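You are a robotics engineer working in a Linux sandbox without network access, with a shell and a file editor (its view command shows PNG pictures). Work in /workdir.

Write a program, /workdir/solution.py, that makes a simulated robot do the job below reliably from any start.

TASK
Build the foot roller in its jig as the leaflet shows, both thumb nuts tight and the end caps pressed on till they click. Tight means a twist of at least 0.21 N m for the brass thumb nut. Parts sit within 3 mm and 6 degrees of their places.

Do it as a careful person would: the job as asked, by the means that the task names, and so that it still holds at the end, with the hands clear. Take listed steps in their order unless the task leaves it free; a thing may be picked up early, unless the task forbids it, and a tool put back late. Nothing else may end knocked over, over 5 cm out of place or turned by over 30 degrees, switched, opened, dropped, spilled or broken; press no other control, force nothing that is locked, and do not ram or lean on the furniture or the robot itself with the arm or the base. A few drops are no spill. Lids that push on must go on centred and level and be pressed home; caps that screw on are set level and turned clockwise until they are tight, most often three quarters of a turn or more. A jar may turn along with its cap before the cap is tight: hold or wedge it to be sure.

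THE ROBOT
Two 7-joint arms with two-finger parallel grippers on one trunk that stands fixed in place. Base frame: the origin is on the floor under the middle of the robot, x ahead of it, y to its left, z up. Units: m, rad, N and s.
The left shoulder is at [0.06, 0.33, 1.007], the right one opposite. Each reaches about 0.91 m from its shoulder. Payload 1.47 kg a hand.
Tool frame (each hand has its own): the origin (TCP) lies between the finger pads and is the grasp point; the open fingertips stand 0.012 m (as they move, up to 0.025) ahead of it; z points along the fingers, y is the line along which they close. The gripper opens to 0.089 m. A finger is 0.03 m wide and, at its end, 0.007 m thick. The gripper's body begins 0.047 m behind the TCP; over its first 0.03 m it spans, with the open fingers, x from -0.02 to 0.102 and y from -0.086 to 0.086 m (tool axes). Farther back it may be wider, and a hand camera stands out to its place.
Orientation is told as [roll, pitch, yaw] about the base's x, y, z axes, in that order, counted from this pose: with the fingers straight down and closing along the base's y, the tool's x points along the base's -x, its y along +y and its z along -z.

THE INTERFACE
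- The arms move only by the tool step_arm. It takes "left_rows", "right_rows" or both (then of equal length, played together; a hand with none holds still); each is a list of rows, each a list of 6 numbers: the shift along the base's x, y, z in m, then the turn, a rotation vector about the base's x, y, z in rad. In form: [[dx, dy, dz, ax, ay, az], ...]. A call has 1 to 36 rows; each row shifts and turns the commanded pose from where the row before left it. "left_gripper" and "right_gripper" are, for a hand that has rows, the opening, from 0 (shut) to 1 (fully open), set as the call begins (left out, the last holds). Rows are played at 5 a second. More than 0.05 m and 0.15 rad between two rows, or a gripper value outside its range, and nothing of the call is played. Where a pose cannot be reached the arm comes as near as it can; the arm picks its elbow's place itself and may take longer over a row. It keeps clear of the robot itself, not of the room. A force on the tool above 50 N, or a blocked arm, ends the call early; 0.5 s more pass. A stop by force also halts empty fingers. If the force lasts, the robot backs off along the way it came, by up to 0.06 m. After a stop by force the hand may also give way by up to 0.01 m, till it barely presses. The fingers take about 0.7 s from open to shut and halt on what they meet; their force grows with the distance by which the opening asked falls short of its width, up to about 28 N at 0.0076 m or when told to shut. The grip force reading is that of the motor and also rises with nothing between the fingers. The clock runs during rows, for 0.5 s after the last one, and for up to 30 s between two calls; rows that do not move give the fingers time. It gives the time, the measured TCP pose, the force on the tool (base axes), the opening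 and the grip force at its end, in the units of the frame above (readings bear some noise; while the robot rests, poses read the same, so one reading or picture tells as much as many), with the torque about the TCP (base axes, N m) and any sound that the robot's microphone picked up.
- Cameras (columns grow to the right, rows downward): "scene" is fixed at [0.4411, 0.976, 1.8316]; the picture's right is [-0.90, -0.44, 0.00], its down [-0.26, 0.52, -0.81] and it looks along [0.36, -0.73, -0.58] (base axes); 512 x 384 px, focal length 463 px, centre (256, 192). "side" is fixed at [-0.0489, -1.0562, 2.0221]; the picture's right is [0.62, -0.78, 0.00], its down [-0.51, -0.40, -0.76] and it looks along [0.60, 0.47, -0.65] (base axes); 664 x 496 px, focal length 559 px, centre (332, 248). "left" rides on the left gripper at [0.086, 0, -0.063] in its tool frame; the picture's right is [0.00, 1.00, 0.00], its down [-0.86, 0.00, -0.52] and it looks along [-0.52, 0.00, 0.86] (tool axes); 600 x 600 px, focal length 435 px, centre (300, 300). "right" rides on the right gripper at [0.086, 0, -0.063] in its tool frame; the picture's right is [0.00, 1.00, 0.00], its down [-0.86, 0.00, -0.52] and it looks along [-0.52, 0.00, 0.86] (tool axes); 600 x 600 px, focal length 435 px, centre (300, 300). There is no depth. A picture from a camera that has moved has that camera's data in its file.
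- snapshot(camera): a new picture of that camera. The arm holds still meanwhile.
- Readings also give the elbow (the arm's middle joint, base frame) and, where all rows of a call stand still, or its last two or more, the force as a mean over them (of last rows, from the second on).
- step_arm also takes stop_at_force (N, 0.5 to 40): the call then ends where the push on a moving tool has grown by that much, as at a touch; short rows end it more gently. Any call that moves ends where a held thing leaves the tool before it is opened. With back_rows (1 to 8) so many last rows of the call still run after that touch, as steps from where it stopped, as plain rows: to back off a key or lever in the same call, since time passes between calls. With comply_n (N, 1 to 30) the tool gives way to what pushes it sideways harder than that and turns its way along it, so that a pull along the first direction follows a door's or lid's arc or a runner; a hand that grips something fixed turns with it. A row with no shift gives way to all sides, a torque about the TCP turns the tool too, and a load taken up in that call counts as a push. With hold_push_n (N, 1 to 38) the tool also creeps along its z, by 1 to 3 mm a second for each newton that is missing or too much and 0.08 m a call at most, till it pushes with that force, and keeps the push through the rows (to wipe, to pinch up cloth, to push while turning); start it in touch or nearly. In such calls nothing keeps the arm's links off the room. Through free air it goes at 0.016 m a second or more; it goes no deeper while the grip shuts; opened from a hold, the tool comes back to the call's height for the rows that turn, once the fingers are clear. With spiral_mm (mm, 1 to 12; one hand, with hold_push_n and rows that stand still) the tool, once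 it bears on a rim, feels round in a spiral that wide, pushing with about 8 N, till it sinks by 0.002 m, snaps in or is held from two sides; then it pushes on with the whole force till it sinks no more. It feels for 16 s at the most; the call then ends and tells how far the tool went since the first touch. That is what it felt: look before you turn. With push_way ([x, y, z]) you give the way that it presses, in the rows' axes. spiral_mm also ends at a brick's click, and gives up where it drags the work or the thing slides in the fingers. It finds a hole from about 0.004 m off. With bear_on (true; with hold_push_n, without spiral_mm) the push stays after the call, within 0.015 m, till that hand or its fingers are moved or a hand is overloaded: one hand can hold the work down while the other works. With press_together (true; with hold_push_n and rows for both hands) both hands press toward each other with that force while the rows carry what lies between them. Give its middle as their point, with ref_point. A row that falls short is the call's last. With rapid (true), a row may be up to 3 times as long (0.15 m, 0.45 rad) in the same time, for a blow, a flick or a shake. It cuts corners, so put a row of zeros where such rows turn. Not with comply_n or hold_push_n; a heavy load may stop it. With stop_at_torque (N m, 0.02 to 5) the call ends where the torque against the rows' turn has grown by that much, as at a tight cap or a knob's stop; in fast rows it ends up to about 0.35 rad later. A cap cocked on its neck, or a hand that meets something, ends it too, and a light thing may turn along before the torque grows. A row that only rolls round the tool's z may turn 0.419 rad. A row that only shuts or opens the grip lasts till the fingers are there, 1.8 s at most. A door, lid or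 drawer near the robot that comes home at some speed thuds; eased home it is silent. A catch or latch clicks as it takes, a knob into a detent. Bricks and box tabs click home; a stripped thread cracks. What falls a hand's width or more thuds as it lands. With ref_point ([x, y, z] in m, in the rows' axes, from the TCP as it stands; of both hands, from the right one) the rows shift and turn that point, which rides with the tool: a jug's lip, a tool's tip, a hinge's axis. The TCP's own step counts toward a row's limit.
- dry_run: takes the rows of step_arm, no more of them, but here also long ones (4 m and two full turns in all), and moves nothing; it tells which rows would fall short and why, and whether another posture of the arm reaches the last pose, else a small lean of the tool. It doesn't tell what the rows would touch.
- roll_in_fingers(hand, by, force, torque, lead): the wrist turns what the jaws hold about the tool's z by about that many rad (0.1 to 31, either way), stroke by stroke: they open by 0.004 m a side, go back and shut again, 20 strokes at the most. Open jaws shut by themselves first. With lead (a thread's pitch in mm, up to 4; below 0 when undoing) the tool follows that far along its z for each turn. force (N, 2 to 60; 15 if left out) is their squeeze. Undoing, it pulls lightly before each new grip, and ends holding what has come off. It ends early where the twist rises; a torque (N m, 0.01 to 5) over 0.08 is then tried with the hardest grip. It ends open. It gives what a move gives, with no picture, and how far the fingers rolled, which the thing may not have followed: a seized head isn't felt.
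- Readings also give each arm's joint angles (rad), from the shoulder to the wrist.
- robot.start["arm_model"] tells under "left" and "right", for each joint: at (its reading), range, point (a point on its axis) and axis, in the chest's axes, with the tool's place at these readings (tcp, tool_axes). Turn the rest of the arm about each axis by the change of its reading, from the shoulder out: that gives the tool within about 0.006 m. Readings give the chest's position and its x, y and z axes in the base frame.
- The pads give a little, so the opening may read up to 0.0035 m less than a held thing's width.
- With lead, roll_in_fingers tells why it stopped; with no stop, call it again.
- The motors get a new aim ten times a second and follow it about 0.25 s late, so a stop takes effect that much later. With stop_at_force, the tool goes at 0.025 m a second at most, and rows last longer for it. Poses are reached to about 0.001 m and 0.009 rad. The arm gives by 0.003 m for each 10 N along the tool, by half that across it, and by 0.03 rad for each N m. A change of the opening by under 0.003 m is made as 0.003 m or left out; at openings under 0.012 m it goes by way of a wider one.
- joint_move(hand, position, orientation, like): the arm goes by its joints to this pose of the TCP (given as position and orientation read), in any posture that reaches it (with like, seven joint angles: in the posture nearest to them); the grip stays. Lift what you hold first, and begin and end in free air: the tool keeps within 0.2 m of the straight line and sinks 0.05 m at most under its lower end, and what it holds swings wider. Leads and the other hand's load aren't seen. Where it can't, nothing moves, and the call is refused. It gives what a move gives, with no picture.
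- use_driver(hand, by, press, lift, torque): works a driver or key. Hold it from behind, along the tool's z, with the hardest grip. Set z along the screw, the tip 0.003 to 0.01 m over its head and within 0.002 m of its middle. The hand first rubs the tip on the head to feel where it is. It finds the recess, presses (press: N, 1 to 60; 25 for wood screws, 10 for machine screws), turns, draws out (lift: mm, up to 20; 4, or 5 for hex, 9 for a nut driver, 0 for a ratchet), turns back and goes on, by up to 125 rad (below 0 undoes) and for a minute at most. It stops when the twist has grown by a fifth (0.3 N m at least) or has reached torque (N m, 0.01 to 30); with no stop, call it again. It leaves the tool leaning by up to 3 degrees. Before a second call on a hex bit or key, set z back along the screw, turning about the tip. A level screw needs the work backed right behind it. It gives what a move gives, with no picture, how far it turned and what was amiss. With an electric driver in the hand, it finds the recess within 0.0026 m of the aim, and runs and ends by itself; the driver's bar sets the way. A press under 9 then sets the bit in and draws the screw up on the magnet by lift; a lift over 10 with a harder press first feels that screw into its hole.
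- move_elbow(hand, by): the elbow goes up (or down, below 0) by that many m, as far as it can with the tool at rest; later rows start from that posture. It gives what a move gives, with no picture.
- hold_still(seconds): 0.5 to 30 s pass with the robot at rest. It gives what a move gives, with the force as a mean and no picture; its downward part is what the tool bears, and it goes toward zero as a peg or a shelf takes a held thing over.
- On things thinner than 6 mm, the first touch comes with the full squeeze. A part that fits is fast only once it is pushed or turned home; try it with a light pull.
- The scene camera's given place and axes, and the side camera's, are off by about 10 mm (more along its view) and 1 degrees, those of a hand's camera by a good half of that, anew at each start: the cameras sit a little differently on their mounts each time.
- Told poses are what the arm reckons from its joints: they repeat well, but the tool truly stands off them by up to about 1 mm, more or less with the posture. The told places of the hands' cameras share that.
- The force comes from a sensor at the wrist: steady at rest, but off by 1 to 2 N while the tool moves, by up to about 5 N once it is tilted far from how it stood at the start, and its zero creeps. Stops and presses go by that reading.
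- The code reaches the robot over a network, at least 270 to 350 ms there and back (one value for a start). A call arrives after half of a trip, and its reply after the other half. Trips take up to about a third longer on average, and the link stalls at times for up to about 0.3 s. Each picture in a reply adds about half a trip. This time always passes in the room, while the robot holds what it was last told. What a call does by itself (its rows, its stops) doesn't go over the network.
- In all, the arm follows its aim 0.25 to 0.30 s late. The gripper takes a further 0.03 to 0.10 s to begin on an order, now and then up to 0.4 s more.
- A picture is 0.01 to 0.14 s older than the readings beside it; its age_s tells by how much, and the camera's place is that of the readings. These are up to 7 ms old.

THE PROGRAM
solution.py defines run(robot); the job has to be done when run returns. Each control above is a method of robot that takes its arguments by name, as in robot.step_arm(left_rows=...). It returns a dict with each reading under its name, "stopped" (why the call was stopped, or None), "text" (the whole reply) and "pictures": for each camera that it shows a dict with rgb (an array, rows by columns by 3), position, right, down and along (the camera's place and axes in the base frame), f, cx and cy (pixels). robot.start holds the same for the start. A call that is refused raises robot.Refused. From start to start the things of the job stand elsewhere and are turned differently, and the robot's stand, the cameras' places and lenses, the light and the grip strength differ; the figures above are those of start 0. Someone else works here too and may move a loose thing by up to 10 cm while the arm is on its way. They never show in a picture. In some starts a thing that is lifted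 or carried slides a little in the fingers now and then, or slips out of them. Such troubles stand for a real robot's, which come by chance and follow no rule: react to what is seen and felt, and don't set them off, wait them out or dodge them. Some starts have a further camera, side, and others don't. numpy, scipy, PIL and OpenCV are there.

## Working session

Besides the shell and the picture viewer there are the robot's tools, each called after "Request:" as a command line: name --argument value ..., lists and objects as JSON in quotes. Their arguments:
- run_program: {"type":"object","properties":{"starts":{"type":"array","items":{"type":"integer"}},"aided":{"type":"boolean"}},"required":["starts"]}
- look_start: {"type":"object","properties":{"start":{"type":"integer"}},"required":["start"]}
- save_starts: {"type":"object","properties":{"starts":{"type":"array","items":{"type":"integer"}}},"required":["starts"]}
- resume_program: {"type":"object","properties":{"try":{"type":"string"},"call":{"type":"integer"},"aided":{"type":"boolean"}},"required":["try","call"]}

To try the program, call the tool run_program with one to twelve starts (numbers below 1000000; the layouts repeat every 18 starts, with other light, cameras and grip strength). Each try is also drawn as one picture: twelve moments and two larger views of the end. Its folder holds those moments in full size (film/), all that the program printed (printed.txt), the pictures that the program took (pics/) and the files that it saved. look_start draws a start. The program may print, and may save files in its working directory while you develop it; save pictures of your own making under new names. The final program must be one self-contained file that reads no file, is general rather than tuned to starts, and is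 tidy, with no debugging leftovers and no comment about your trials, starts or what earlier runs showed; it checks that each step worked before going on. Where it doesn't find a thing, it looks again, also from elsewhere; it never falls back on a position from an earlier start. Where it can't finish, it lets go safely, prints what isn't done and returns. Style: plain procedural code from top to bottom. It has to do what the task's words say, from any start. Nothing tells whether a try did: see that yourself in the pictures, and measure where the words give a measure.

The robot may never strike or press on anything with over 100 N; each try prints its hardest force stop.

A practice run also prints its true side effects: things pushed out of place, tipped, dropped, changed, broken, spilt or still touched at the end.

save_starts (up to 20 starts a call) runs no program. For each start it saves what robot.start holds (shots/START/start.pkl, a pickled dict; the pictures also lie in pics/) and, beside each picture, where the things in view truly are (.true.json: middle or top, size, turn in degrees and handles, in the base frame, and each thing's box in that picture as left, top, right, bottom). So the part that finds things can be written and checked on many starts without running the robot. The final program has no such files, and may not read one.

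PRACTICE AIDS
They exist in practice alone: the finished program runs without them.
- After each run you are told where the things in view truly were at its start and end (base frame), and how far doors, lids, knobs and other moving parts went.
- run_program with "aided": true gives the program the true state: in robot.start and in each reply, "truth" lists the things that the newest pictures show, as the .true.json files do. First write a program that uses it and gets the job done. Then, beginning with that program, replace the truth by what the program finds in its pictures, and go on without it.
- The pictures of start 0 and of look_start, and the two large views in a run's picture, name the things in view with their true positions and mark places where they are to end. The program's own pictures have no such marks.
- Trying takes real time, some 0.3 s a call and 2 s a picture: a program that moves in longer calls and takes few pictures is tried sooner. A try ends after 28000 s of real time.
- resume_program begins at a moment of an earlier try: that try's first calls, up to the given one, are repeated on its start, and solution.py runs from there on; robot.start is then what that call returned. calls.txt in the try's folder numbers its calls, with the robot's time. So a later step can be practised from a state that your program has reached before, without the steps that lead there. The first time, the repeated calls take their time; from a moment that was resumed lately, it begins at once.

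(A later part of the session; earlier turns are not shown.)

```bash
cd /workdir; grep -v " back " runs/007_start5/printed.txt | head -84| tail -n +3 | cut -c1-210; python3 -c "
import pickle,numpy as np,cv2
S=pickle.load(open('runs/007_start5/shots.pkl','rb'))
print([(i,s['tag']) for i,(h,p,s) in enumerate(S)])
ims=[p['rgb'][:,:,::-1] for h,p,s in S]
c=[i for i,x in enumerate(S) if x[2]['tag']=='cap']
n=[i for i,x in enumerate(S) if x[2]['tag']=='nut']
cv2.imwrite('tmp/a.png',np.vstack([np.hstack([ims[i][200:] for i in r]) for r in [(n[0],n[2],c[0]),(c[1],c[-1],-1)]]))
"
```

```text
12  [0.6599, -0.3491, 1.0001] F [-0.2, 0.1, 0.2] T [-0.01, -0.02, -0.02] w 0.089 0.1 
14  [0.7594, -0.351, 0.9001] F [-0.1, -0.2, 0.3] T [0.02, -0.02, -0.01] w 0.0659 0.0 
21 down [0.7599, -0.3512, 0.778] F [0.1, 0.0, 0.0] T [0.01, 0.01, 0.01] w 0.0659 0.0 
23 grip [0.7599, -0.3517, 0.7782] F [0.2, -0.1, 0.6] T [-0.1, 0.0, 0.0] w 0.0499 23.7 
25 lift [0.76, -0.3502, 0.7978] F [-0.1, -0.1, -1.3] T [-0.01, -0.01, 0.0] w 0.0499 23.6 
27  [0.6991, -0.3502, 0.9797] F [-0.1, -0.1, -1.0] T [-0.04, -0.01, 0.0] w 0.0499 24.4 
30  [0.6803, -0.0459, 0.98] F [-0.1, 0.1, -1.2] T [-0.06, -0.01, 0.0] w 0.0499 24.1 
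31  [0.7304, -0.0466, 0.9554] F [-0.1, 0.0, -1.1] T [-0.05, -0.02, -0.01] w 0.0499 24.0 
33  [0.7298, -0.0458, 0.9454] F [0.0, -0.1, -1.2] T [-0.02, 0.0, 0.0] w 0.0499 24.0 
('side bar', [0.73, 0.001, 0.924], 0)
38 insert [0.7298, -0.0461, 0.914] F [-0.1, -0.1, 0.1] T [-0.03, -0.01, -0.01] w 0.0499 23.8 stopped in row 20 (right hand): the force on the tool changed by as much as was asked; the commanded pose now lies on
('side bar', [0.73, 0.001, 0.893], 0)
40 grip [0.7298, -0.046, 0.914] F [-0.1, 0.1, 0.1] T [-0.01, 0.0, 0.0] w 0.0624 0.1 
42  [0.7298, -0.0455, 0.9609] F [0.0, 0.1, 0.0] T [-0.01, 0.0, 0.0] w 0.0624 0.0 
46  [0.5997, -0.2501, 1.0004] F [-0.3, -0.1, -0.4] T [0.02, -0.05, 0.01] w 0.0624 0.1 
48  [0.6078, -0.1992, 0.8996] F [-0.2, -0.4, -0.4] T [0.05, -0.05, 0.05] w 0.0432 0.1 
55 down [0.6083, -0.199, 0.7797] F [-0.5, -0.2, -0.3] T [0.04, -0.07, 0.03] w 0.0435 0.0 
56 grip [0.6083, -0.199, 0.7798] F [-0.3, -0.1, -0.2] T [0.05, -0.05, 0.04] w 0.0275 24.1 
58 lift [0.6077, -0.1993, 0.7999] F [-0.4, -0.3, -1.0] T [0.04, -0.06, 0.04] w 0.0275 23.8 
61  [0.6002, -0.1992, 0.9801] F [-0.6, -0.3, -1.0] T [0.05, -0.09, 0.03] w 0.0275 23.8 
64  [0.7304, 0.0681, 0.9723] F [-0.4, 0.0, -0.7] T [0.01, -0.04, -0.03] w 0.0275 23.4 
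66  [0.7296, 0.0691, 0.9474] F [-0.4, -0.2, -0.6] T [0.02, -0.05, -0.02] w 0.0275 23.9 
('brass thumb nut', [0.729, 0.069, 0.926], 0)
71 touch [0.7301, 0.0692, 0.9375] F [0.7, 0.0, 0.5] T [0.06, 0.01, 0.03] w 0.0275 23.6 stopped in row 15 (right hand): the force on the tool changed by as much as was asked; the commanded pose now lies on the r
74 turn [0.7297, 0.0688, 0.9375] F [-1.3, -0.1, -0.6] T [0.07, -0.06, 0.09] w 0.0275 24.2 
('brass thumb nut', [0.729, 0.069, 0.916], 0) 75.0 [1.145, 1.175, -1.107, 0.97, 0.55, 0.918, 0.74]
83 turn [0.7298, 0.0689, 0.9372] F [0.3, 1.9, -0.5] T [0.03, -0.09, 0.03] w 0.0262 24.5 
91 turn [0.7295, 0.069, 0.9375] F [-1.7, 0.2, -0.2] T [0.1, -0.02, 0.06] w 0.0275 23.9 
99 turn [0.7294, 0.0689, 0.9375] F [-0.2, 1.2, -0.2] T [0.08, -0.04, 0.04] w 0.0269 23.6 
108 turn [0.7293, 0.0692, 0.9373] F [-1.2, 1.0, -0.1] T [0.09, -0.04, 0.05] w 0.0275 24.0 
('brass thumb nut', [0.729, 0.069, 0.915], 0) 71.0 [1.134, 1.157, -1.068, 0.97, 0.506, 0.911, 0.756]
116 turn [0.7297, 0.0691, 0.9376] F [-2.1, 0.5, -0.3] T [0.09, 0.0, 0.07] w 0.0269 23.5 
124 turn [0.7297, 0.0692, 0.9377] F [-0.9, 1.0, -0.1] T [0.14, -0.06, 0.06] w 0.0275 23.8 
133 turn [0.7297, 0.0691, 0.9377] F [-1.6, 1.1, -0.4] T [0.09, 0.01, 0.08] w 0.0269 23.7 
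141 turn [0.7298, 0.0693, 0.9374] F [0.4, 1.9, -0.4] T [0.09, -0.04, 0.06] w 0.0275 24.1 
('brass thumb nut', [0.73, 0.07, 0.914], 0) 71.0 [1.134, 1.152, -1.061, 0.977, 0.496, 0.901, 0.761]
149 turn [0.7298, 0.0693, 0.937] F [-1.6, 1.4, -0.3] T [0.1, 0.0, 0.09] w 0.0269 24.0 
157 turn [0.7299, 0.0693, 0.9373] F [0.1, 1.5, -0.1] T [0.11, -0.05, 0.06] w 0.0275 24.2 
166 turn [0.7298, 0.0696, 0.9377] F [-1.9, 1.6, -0.4] T [0.1, 0.02, 0.03] w 0.0269 24.1 
174 turn [0.7297, 0.0698, 0.9375] F [-0.4, 2.2, -0.4] T [0.14, -0.09, 0.04] w 0.0275 23.7 
('brass thumb nut', [0.731, 0.07, 0.913], 0) 71.0 [1.127, 1.145, -1.04, 0.974, 0.464, 0.899, 0.778]
183 turn [0.7297, 0.0696, 0.9376] F [-1.3, 1.9, -0.4] T [0.09, 0.02, 0.08] w 0.0269 24.0 
191 turn [0.7296, 0.0696, 0.9376] F [-1.2, 2.9, -0.5] T [0.04, -0.07, 0.03] w 0.0275 24.8 
199 turn [0.7293, 0.0695, 0.9376] F [0.3, 2.7, -0.1] T [0.07, -0.01, 0.08] w 0.0269 24.2 
207 turn [0.7297, 0.0694, 0.937] F [0.3, 2.8, -0.3] T [0.06, -0.08, 0.09] w 0.0282 24.0 
('brass thumb nut', [0.73, 0.07, 0.912], 0) 72.0 [1.119, 1.127, -1.004, 0.981, 0.426, 0.888, 0.787]
216 turn [0.7301, 0.0697, 0.9375] F [-0.3, 2.3, -0.3] T [0.14, -0.02, 0.06] w 0.0269 24.1 
224 turn [0.7298, 0.0698, 0.9373] F [-0.6, 1.9, -0.4] T [0.15, -0.05, 0.03] w 0.0275 24.0 
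232 turn [0.73, 0.0695, 0.9373] F [-0.3, 2.0, -0.3] T [0.11, -0.01, 0.03] w 0.0269 23.9 
240 turn [0.7298, 0.0695, 0.9371] F [-0.2, 2.3, -0.3] T [0.18, -0.06, 0.08] w 0.0282 23.5 
('brass thumb nut', [0.73, 0.07, 0.911], 0) 73.0 [1.119, 1.127, -1.002, 0.981, 0.422, 0.888, 0.789]
249 turn [0.73, 0.0695, 0.9374] F [0.2, 2.5, -0.4] T [0.12, -0.06, 0.07] w 0.0269 23.8 
257 turn [0.7296, 0.0698, 0.9373] F [0.2, 3.0, -0.4] T [0.09, -0.07, 0.08] w 0.0275 23.5 
266 turn [0.7302, 0.0696, 0.9371] F [0.5, 1.6, -0.5] T [0.04, -0.05, 0.08] w 0.0262 23.5 stopped in row 15 (right hand): the torque grew by the amount asked; the commanded pose is now the measured one stopped i
('brass thumb nut', [0.731, 0.07, 0.91], 0) 164.0 [1.098, 1.108, -0.953, 0.974, 0.367, 0.885, 0.812]
268 grip [0.7302, 0.0695, 0.9371] F [-0.4, -0.4, -0.5] T [0.04, -0.08, 0.04] w 0.0358 0.0 
272  [0.73, 0.0695, 0.9373] F [-0.4, -0.3, -0.2] T [0.06, -0.05, -0.03] w 0.0358 0.1 
273 grip [0.7302, 0.0695, 0.9375] F [0.8, -0.1, 0.4] T [0.02, 0.0, -0.03] w 0.0275 23.8 
275 twist [0.73, 0.0694, 0.9375] F [0.7, -0.3, 0.1] T [0.04, -0.04, 0.15] w 0.0275 23.9 
276 twist [0.7299, 0.0697, 0.9376] F [0.8, 0.3, 0.4] T [0.06, -0.05, 0.11] w 0.0275 24.0 
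278 twist [0.7301, 0.0698, 0.9376] F [0.9, 0.4, 0.2] T [0.1, -0.08, 0.11] w 0.0275 24.0 
279 twist [0.7301, 0.07, 0.9376] F [1.1, 0.3, 0.2] T [0.07, -0.14, 0.08] w 0.0275 24.4 
281 twist [0.7303, 0.0697, 0.9375] F [0.6, 0.3, 0.0] T [0.04, 0.0, -0.02] w 0.0275 24.0 
282 twist [0.7306, 0.0698, 0.9375] F [1.0, 0.4, -0.1] T [0.08, -0.08, 0.08] w 0.0275 23.6 
284 twist [0.7298, 0.0698, 0.9376] F [1.1, 1.7, 0.4] T [0.05, -0.13, 0.02] w 0.0275 24.4 
285 twist [0.7301, 0.0701, 0.9376] F [1.1, 1.2, 0.4] T [0.1, -0.06, -0.03] w 0.0272 23.8 
287 twist [0.7306, 0.0705, 0.9374] F [1.6, 1.9, 0.0] T [0.06, -0.18, 0.03] w 0.0272 24.1 
288 twist [0.7299, 0.0706, 0.9375] F [1.4, 2.9, 0.4] T [0.09, -0.15, 0.04] w 0.0269 23.8 
290 twist [0.7296, 0.0703, 0.9375] F [1.2, 2.5, 0.0] T [0.09, -0.08, 0.07] w 0.0269 24.4 
291 twist [0.7297, 0.0699, 0.9375] F [1.3, 1.7, -0.1] T [0.08, -0.17, 0.09] w 0.0269 23.8 
292 twist [0.7304, 0.0696, 0.9377] F [0.9, -0.2, -0.1] T [0.08, -0.05, 0.11] w 0.0262 23.6 
294 twist [0.7297, 0.0697, 0.9375] F [1.1, 1.1, 0.0] T [0.01, -0.12, 0.09] w 0.0262 23.8 
296 twist [0.7302, 0.0695, 0.9374] F [0.6, 0.2, 0.1] T [0.05, 0.02, 0.12] w 0.0269 23.8 
297 twist [0.7302, 0.0695, 0.9373] F [0.8, -0.6, -0.2] T [0.06, -0.03, 0.2] w 0.0269 23.9 
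('brass thumb nut', [0.73, 0.07, 0.911], 0) 161.0
299 grip [0.7302, 0.0695, 0.9371] F [-0.3, -0.1, -0.1] T [0.04, -0.03, -0.01] w 0.04 0.0 
301  [0.7295, 0.0687, 0.9834] F [-0.4, -0.1, -0.3] T [0.05, -0.05, -0.02] w 0.04 0.1 
304  [0.6001, -0.2503, 0.9989] F [-0.6, -0.3, -0.2] T [0.06, -0.08, 0.03] w 0.04 0.1 
306  [0.608, -0.3404, 0.9004] F [-0.4, -0.2, -0.4] T [0.03, -0.07, 0.02] w 0.0339 0.0 
312 down [0.6081, -0.3398, 0.7793] F [-0.4, -0.4, -0.4] T [0.06, -0.07, 0.04] w 0.0339 0.0 
314 grip [0.6082, -0.3398, 0.7795] F [-0.4, -0.3, -0.1] T [0.06, -0.05, 0.04] w 0.0179 23.8 
316 lift [0.6078, -0.3417, 0.8001] F [-0.5, -0.5, -0.4] T [0.07, -0.08, 0.05] w 0.0179 24.0 
[(0, 'hover'), (1, 'bar'), (2, 'in'), (3, 'hover'), (4, 'nut'), (5, 'nut'), (6, 'nut'), (7, 'nut'), (8, 'nut'), (9, 'nut'), (10, 'nut'), (11, 'nut'), (12, 'nut'), (13, 'hover'), (14, 'cap'), (15, 'cap'), (16, 'cap'), (17, 'cap'), (18, 'cap'), (19, 'cap'), (20, 'cap'), (21, 'cap'), (22, 'cap'), (23, 'side')]
```

View /workdir/tmp/a.png

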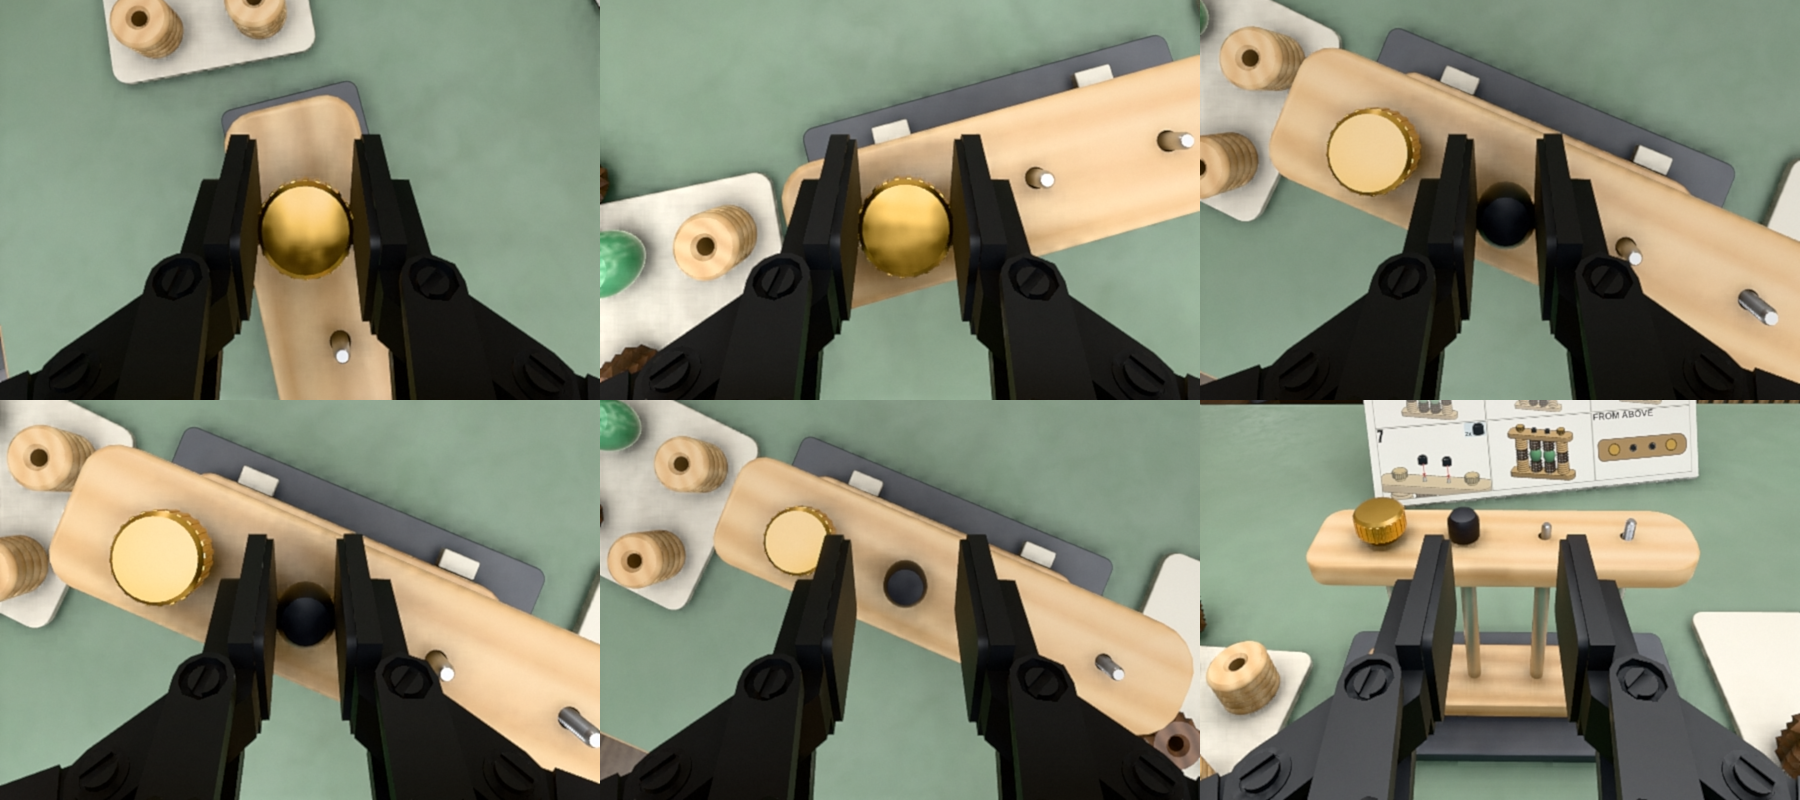

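```bash
cd /workdir && ls -la . tmp runs && cat tmp/lib0.py
```

```text
.:
total 40
drwxr-xr-x  7 agent agent 4096 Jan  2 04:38 .
drwxr-xr-x 22 root  root  4096 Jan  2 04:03 ..
drwxr-xr-x  2 agent agent 4096 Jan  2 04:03 pics
drwxr-xr-x  8 agent agent 4096 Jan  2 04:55 runs
drwxr-xr-x 20 agent agent 4096 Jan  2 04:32 shots
-rw-r--r--  1 agent agent 4944 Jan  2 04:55 solution.py
drwxr-xr-x  3 agent agent 4096 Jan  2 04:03 start0
drwxr-xr-x  2 agent agent 4096 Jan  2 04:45 tmp

runs:
total 32
drwxr-xr-x 8 agent agent 4096 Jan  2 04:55 .
drwxr-xr-x 7 agent agent 4096 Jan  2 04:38 ..
drwxr-xr-x 3 agent agent 4096 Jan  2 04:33 002_start1
drwxr-xr-x 4 agent agent 4096 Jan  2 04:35 003_start0
drwxr-xr-x 4 agent agent 4096 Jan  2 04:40 004_start0
drwxr-xr-x 4 agent agent 4096 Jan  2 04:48 005_start0
drwxr-xr-x 4 agent agent 4096 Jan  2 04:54 006_start4
drwxr-xr-x 4 agent agent 4096 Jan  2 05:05 007_start5

tmp:
total 10356
drwxr-xr-x 2 agent agent    4096 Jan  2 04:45 .
drwxr-xr-x 7 agent agent    4096 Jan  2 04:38 ..
-rw-r--r-- 1 agent agent 1693116 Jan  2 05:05 a.png
-rw-r--r-- 1 agent agent 2093867 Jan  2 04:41 b.png
-rw-r--r-- 1 agent agent    2366 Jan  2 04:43 ba.py
-rw-r--r-- 1 agent agent    2495 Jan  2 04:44 ba2.py
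-rw-r--r-- 1 agent agent    3313 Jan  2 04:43 cal.py
-rw-r--r-- 1 agent agent    1634 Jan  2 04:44 fg.py
-rw-r--r-- 1 agent agent     758 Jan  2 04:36 geo.py
-rw-r--r-- 1 agent agent    2583 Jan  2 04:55 lib0.py
-rw-r--r-- 1 agent agent 3402681 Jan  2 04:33 m0.png
-rw-r--r-- 1 agent agent 3363472 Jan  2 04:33 m1.png
-rw-r--r-- 1 agent agent     487 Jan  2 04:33 truth.py
-rw-r--r-- 1 agent agent     572 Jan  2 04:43 v.py
import numpy as np, pickle, time
from scipy.spatial.transform import Rotation as Rot
np.set_printoptions(precision=4,suppress=True,linewidth=160)
R0=np.diag([-1.,1,-1]); UP=np.array([0,0,1.])
def Rm(rpy): return Rot.from_euler('xyz',rpy).as_matrix()@R0
def lean(az,tilt,roll=0): return Rot.from_euler('ZYZ',[az,-tilt,np.pi+roll]).as_matrix()@R0
st={}; shots=[]; RB=[None]
def tipz(w): return np.sqrt(.055**2-(w/2-.009)**2)-.0299
def note(h,r,tag=''):
    st.update(r)
    extra=[l for l in r['text'].split('\n') if not l.startswith(('left_','right_','chest','time_s','left joints','right joints'))]
    print(f"{st['time_s']:.0f}",tag,st[h+'_position'],'F',st.get(h+'_force'),'T',st[h+'_wrist_torque'],'w',st[h+'_width'],st[h+'_gripper_force'],r['stopped'] or '',*extra)
    return r
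def go(h,p,Rb=None,g=None,v=0.04,tag='',hold=2,**k):
    p0=np.array(st[h+'_position']); Ra=Rm(st[h+'_orientation'])
    if Rb is None: Rb=Ra
    d=np.array(p)-p0; w=Rot.from_matrix(Rb@Ra.T).as_rotvec()
    n=min(36-hold,int(max(np.linalg.norm(d)/v,np.linalg.norm(w)/0.12))+1)
    kw={h+'_rows':[list(np.r_[d,w]/n)]*n+[[0.]*6]*hold}
    if g is not None: kw[h+'_gripper']=g
    return note(h,RB[0].step_arm(**kw,**k),tag)
def rows(h,rs,g=None,tag='',**k):
    kw={h+'_rows':[list(map(float,r)) for r in rs]}
    if g is not None: kw[h+'_gripper']=g
    return note(h,RB[0].step_arm(**kw,**k),tag)
def grip(h,w,tag='grip'): return rows(h,[[0]*6],w/.089,tag)
def snap(h,tag=''):
    r=RB[0].snapshot(camera=h)
    shots.append((h,r['pictures'][h],dict(((k,v) for k,v in st.items() if k not in('pictures','arm_model')),tag=tag,truth=r.get('truth'))))
    pickle.dump(shots,open('shots.pkl','wb'))
    return r.get('truth')
def near(T,p):
    t=min(T,key=lambda t:np.linalg.norm(np.array(t['centre'])-p)); return t['name'],t['centre'],t['tilt']
def begin(robot):
    RB[0]=robot; st.update(robot.start)
def unwind(h):
    s=1 if h=='left' else -1
    go(h,[0.45,s*0.45,1.08],Rm([0,0,-s*np.sign(st[h+'_joint angles'][6])*1.6]))
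    go(h,[0.5,s*0.45,1.05],lean(0,.5))
def find(T,name,p):
    return np.array(min([t for t in T if name in t['name']],key=lambda t:np.linalg.norm(np.array(t['centre'])-p))['centre'])
def pick(h,name,p,R,w,up,off=np.zeros(3)):
    for k in range(3):
        go(h,np.r_[p[:2],.9]+off,R,(w+.016)/.089); T=snap(h,'hover'); q=find(T,name,p)
        if np.linalg.norm(q[:2]-p[:2])>.005: p=q; continue
        go(h,q+UP*up+off,R,v=.01,tag='down',stop_at_force=8); grip(h,0)
        ok=st[h+'_width']>w-.005
        go(h,q+UP*(up+.02)+off,R,v=.01,tag='lift')
        if ok: return q
```

```bash
cd /workdir && cat solution.py | sed -n 95,260p; ls runs/007_start5; cat runs/007_start5/calls.txt | tail -40
```

```text
    T=snap(h,'cap'); print(near(T,t))
    for f in (6,12,18,24,30,36):
        rows(h,[[0]*6]*6,tag='press',hold_push_n=f,push_way=[0,0,-1])
        T=snap(h,'cap'); print(near(T,t))
    grip(h,.03); go(h,t+UP*.04,R,v=.02)
    T=snap(h,'cap'); print(near(T,t))
    go(h,[JX-.12,JY,.97],lean(0,1.5)); snap(h,'side')
calls.txt
film
film.png
pics
printed.txt
shots.pkl
solution.py
94 286.7 s step_arm
95 288.2 s step_arm
96 289.6 s step_arm
97 291.1 s step_arm
98 292.5 s step_arm
99 294.0 s step_arm
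100 295.5 s step_arm
101 297.0 s step_arm
102 297.3 s snapshot
103 298.8 s step_arm
104 300.7 s step_arm
105 303.8 s step_arm
106 305.9 s step_arm
107 306.2 s snapshot
108 312.5 s step_arm
109 313.7 s step_arm
110 315.6 s step_arm
111 318.1 s step_arm
112 320.7 s step_arm
113 322.6 s step_arm
114 323.0 s snapshot
115 327.5 s step_arm
116 327.8 s snapshot
117 330.0 s step_arm
118 330.3 s snapshot
119 332.6 s step_arm
120 333.0 s snapshot
121 335.2 s step_arm
122 335.5 s snapshot
123 337.9 s step_arm
124 338.2 s snapshot
125 340.5 s step_arm
126 340.8 s snapshot
127 343.6 s step_arm
128 343.9 s snapshot
129 345.3 s step_arm
130 347.2 s step_arm
131 347.5 s snapshot
132 350.8 s step_arm
133 351.1 s snapshot
```

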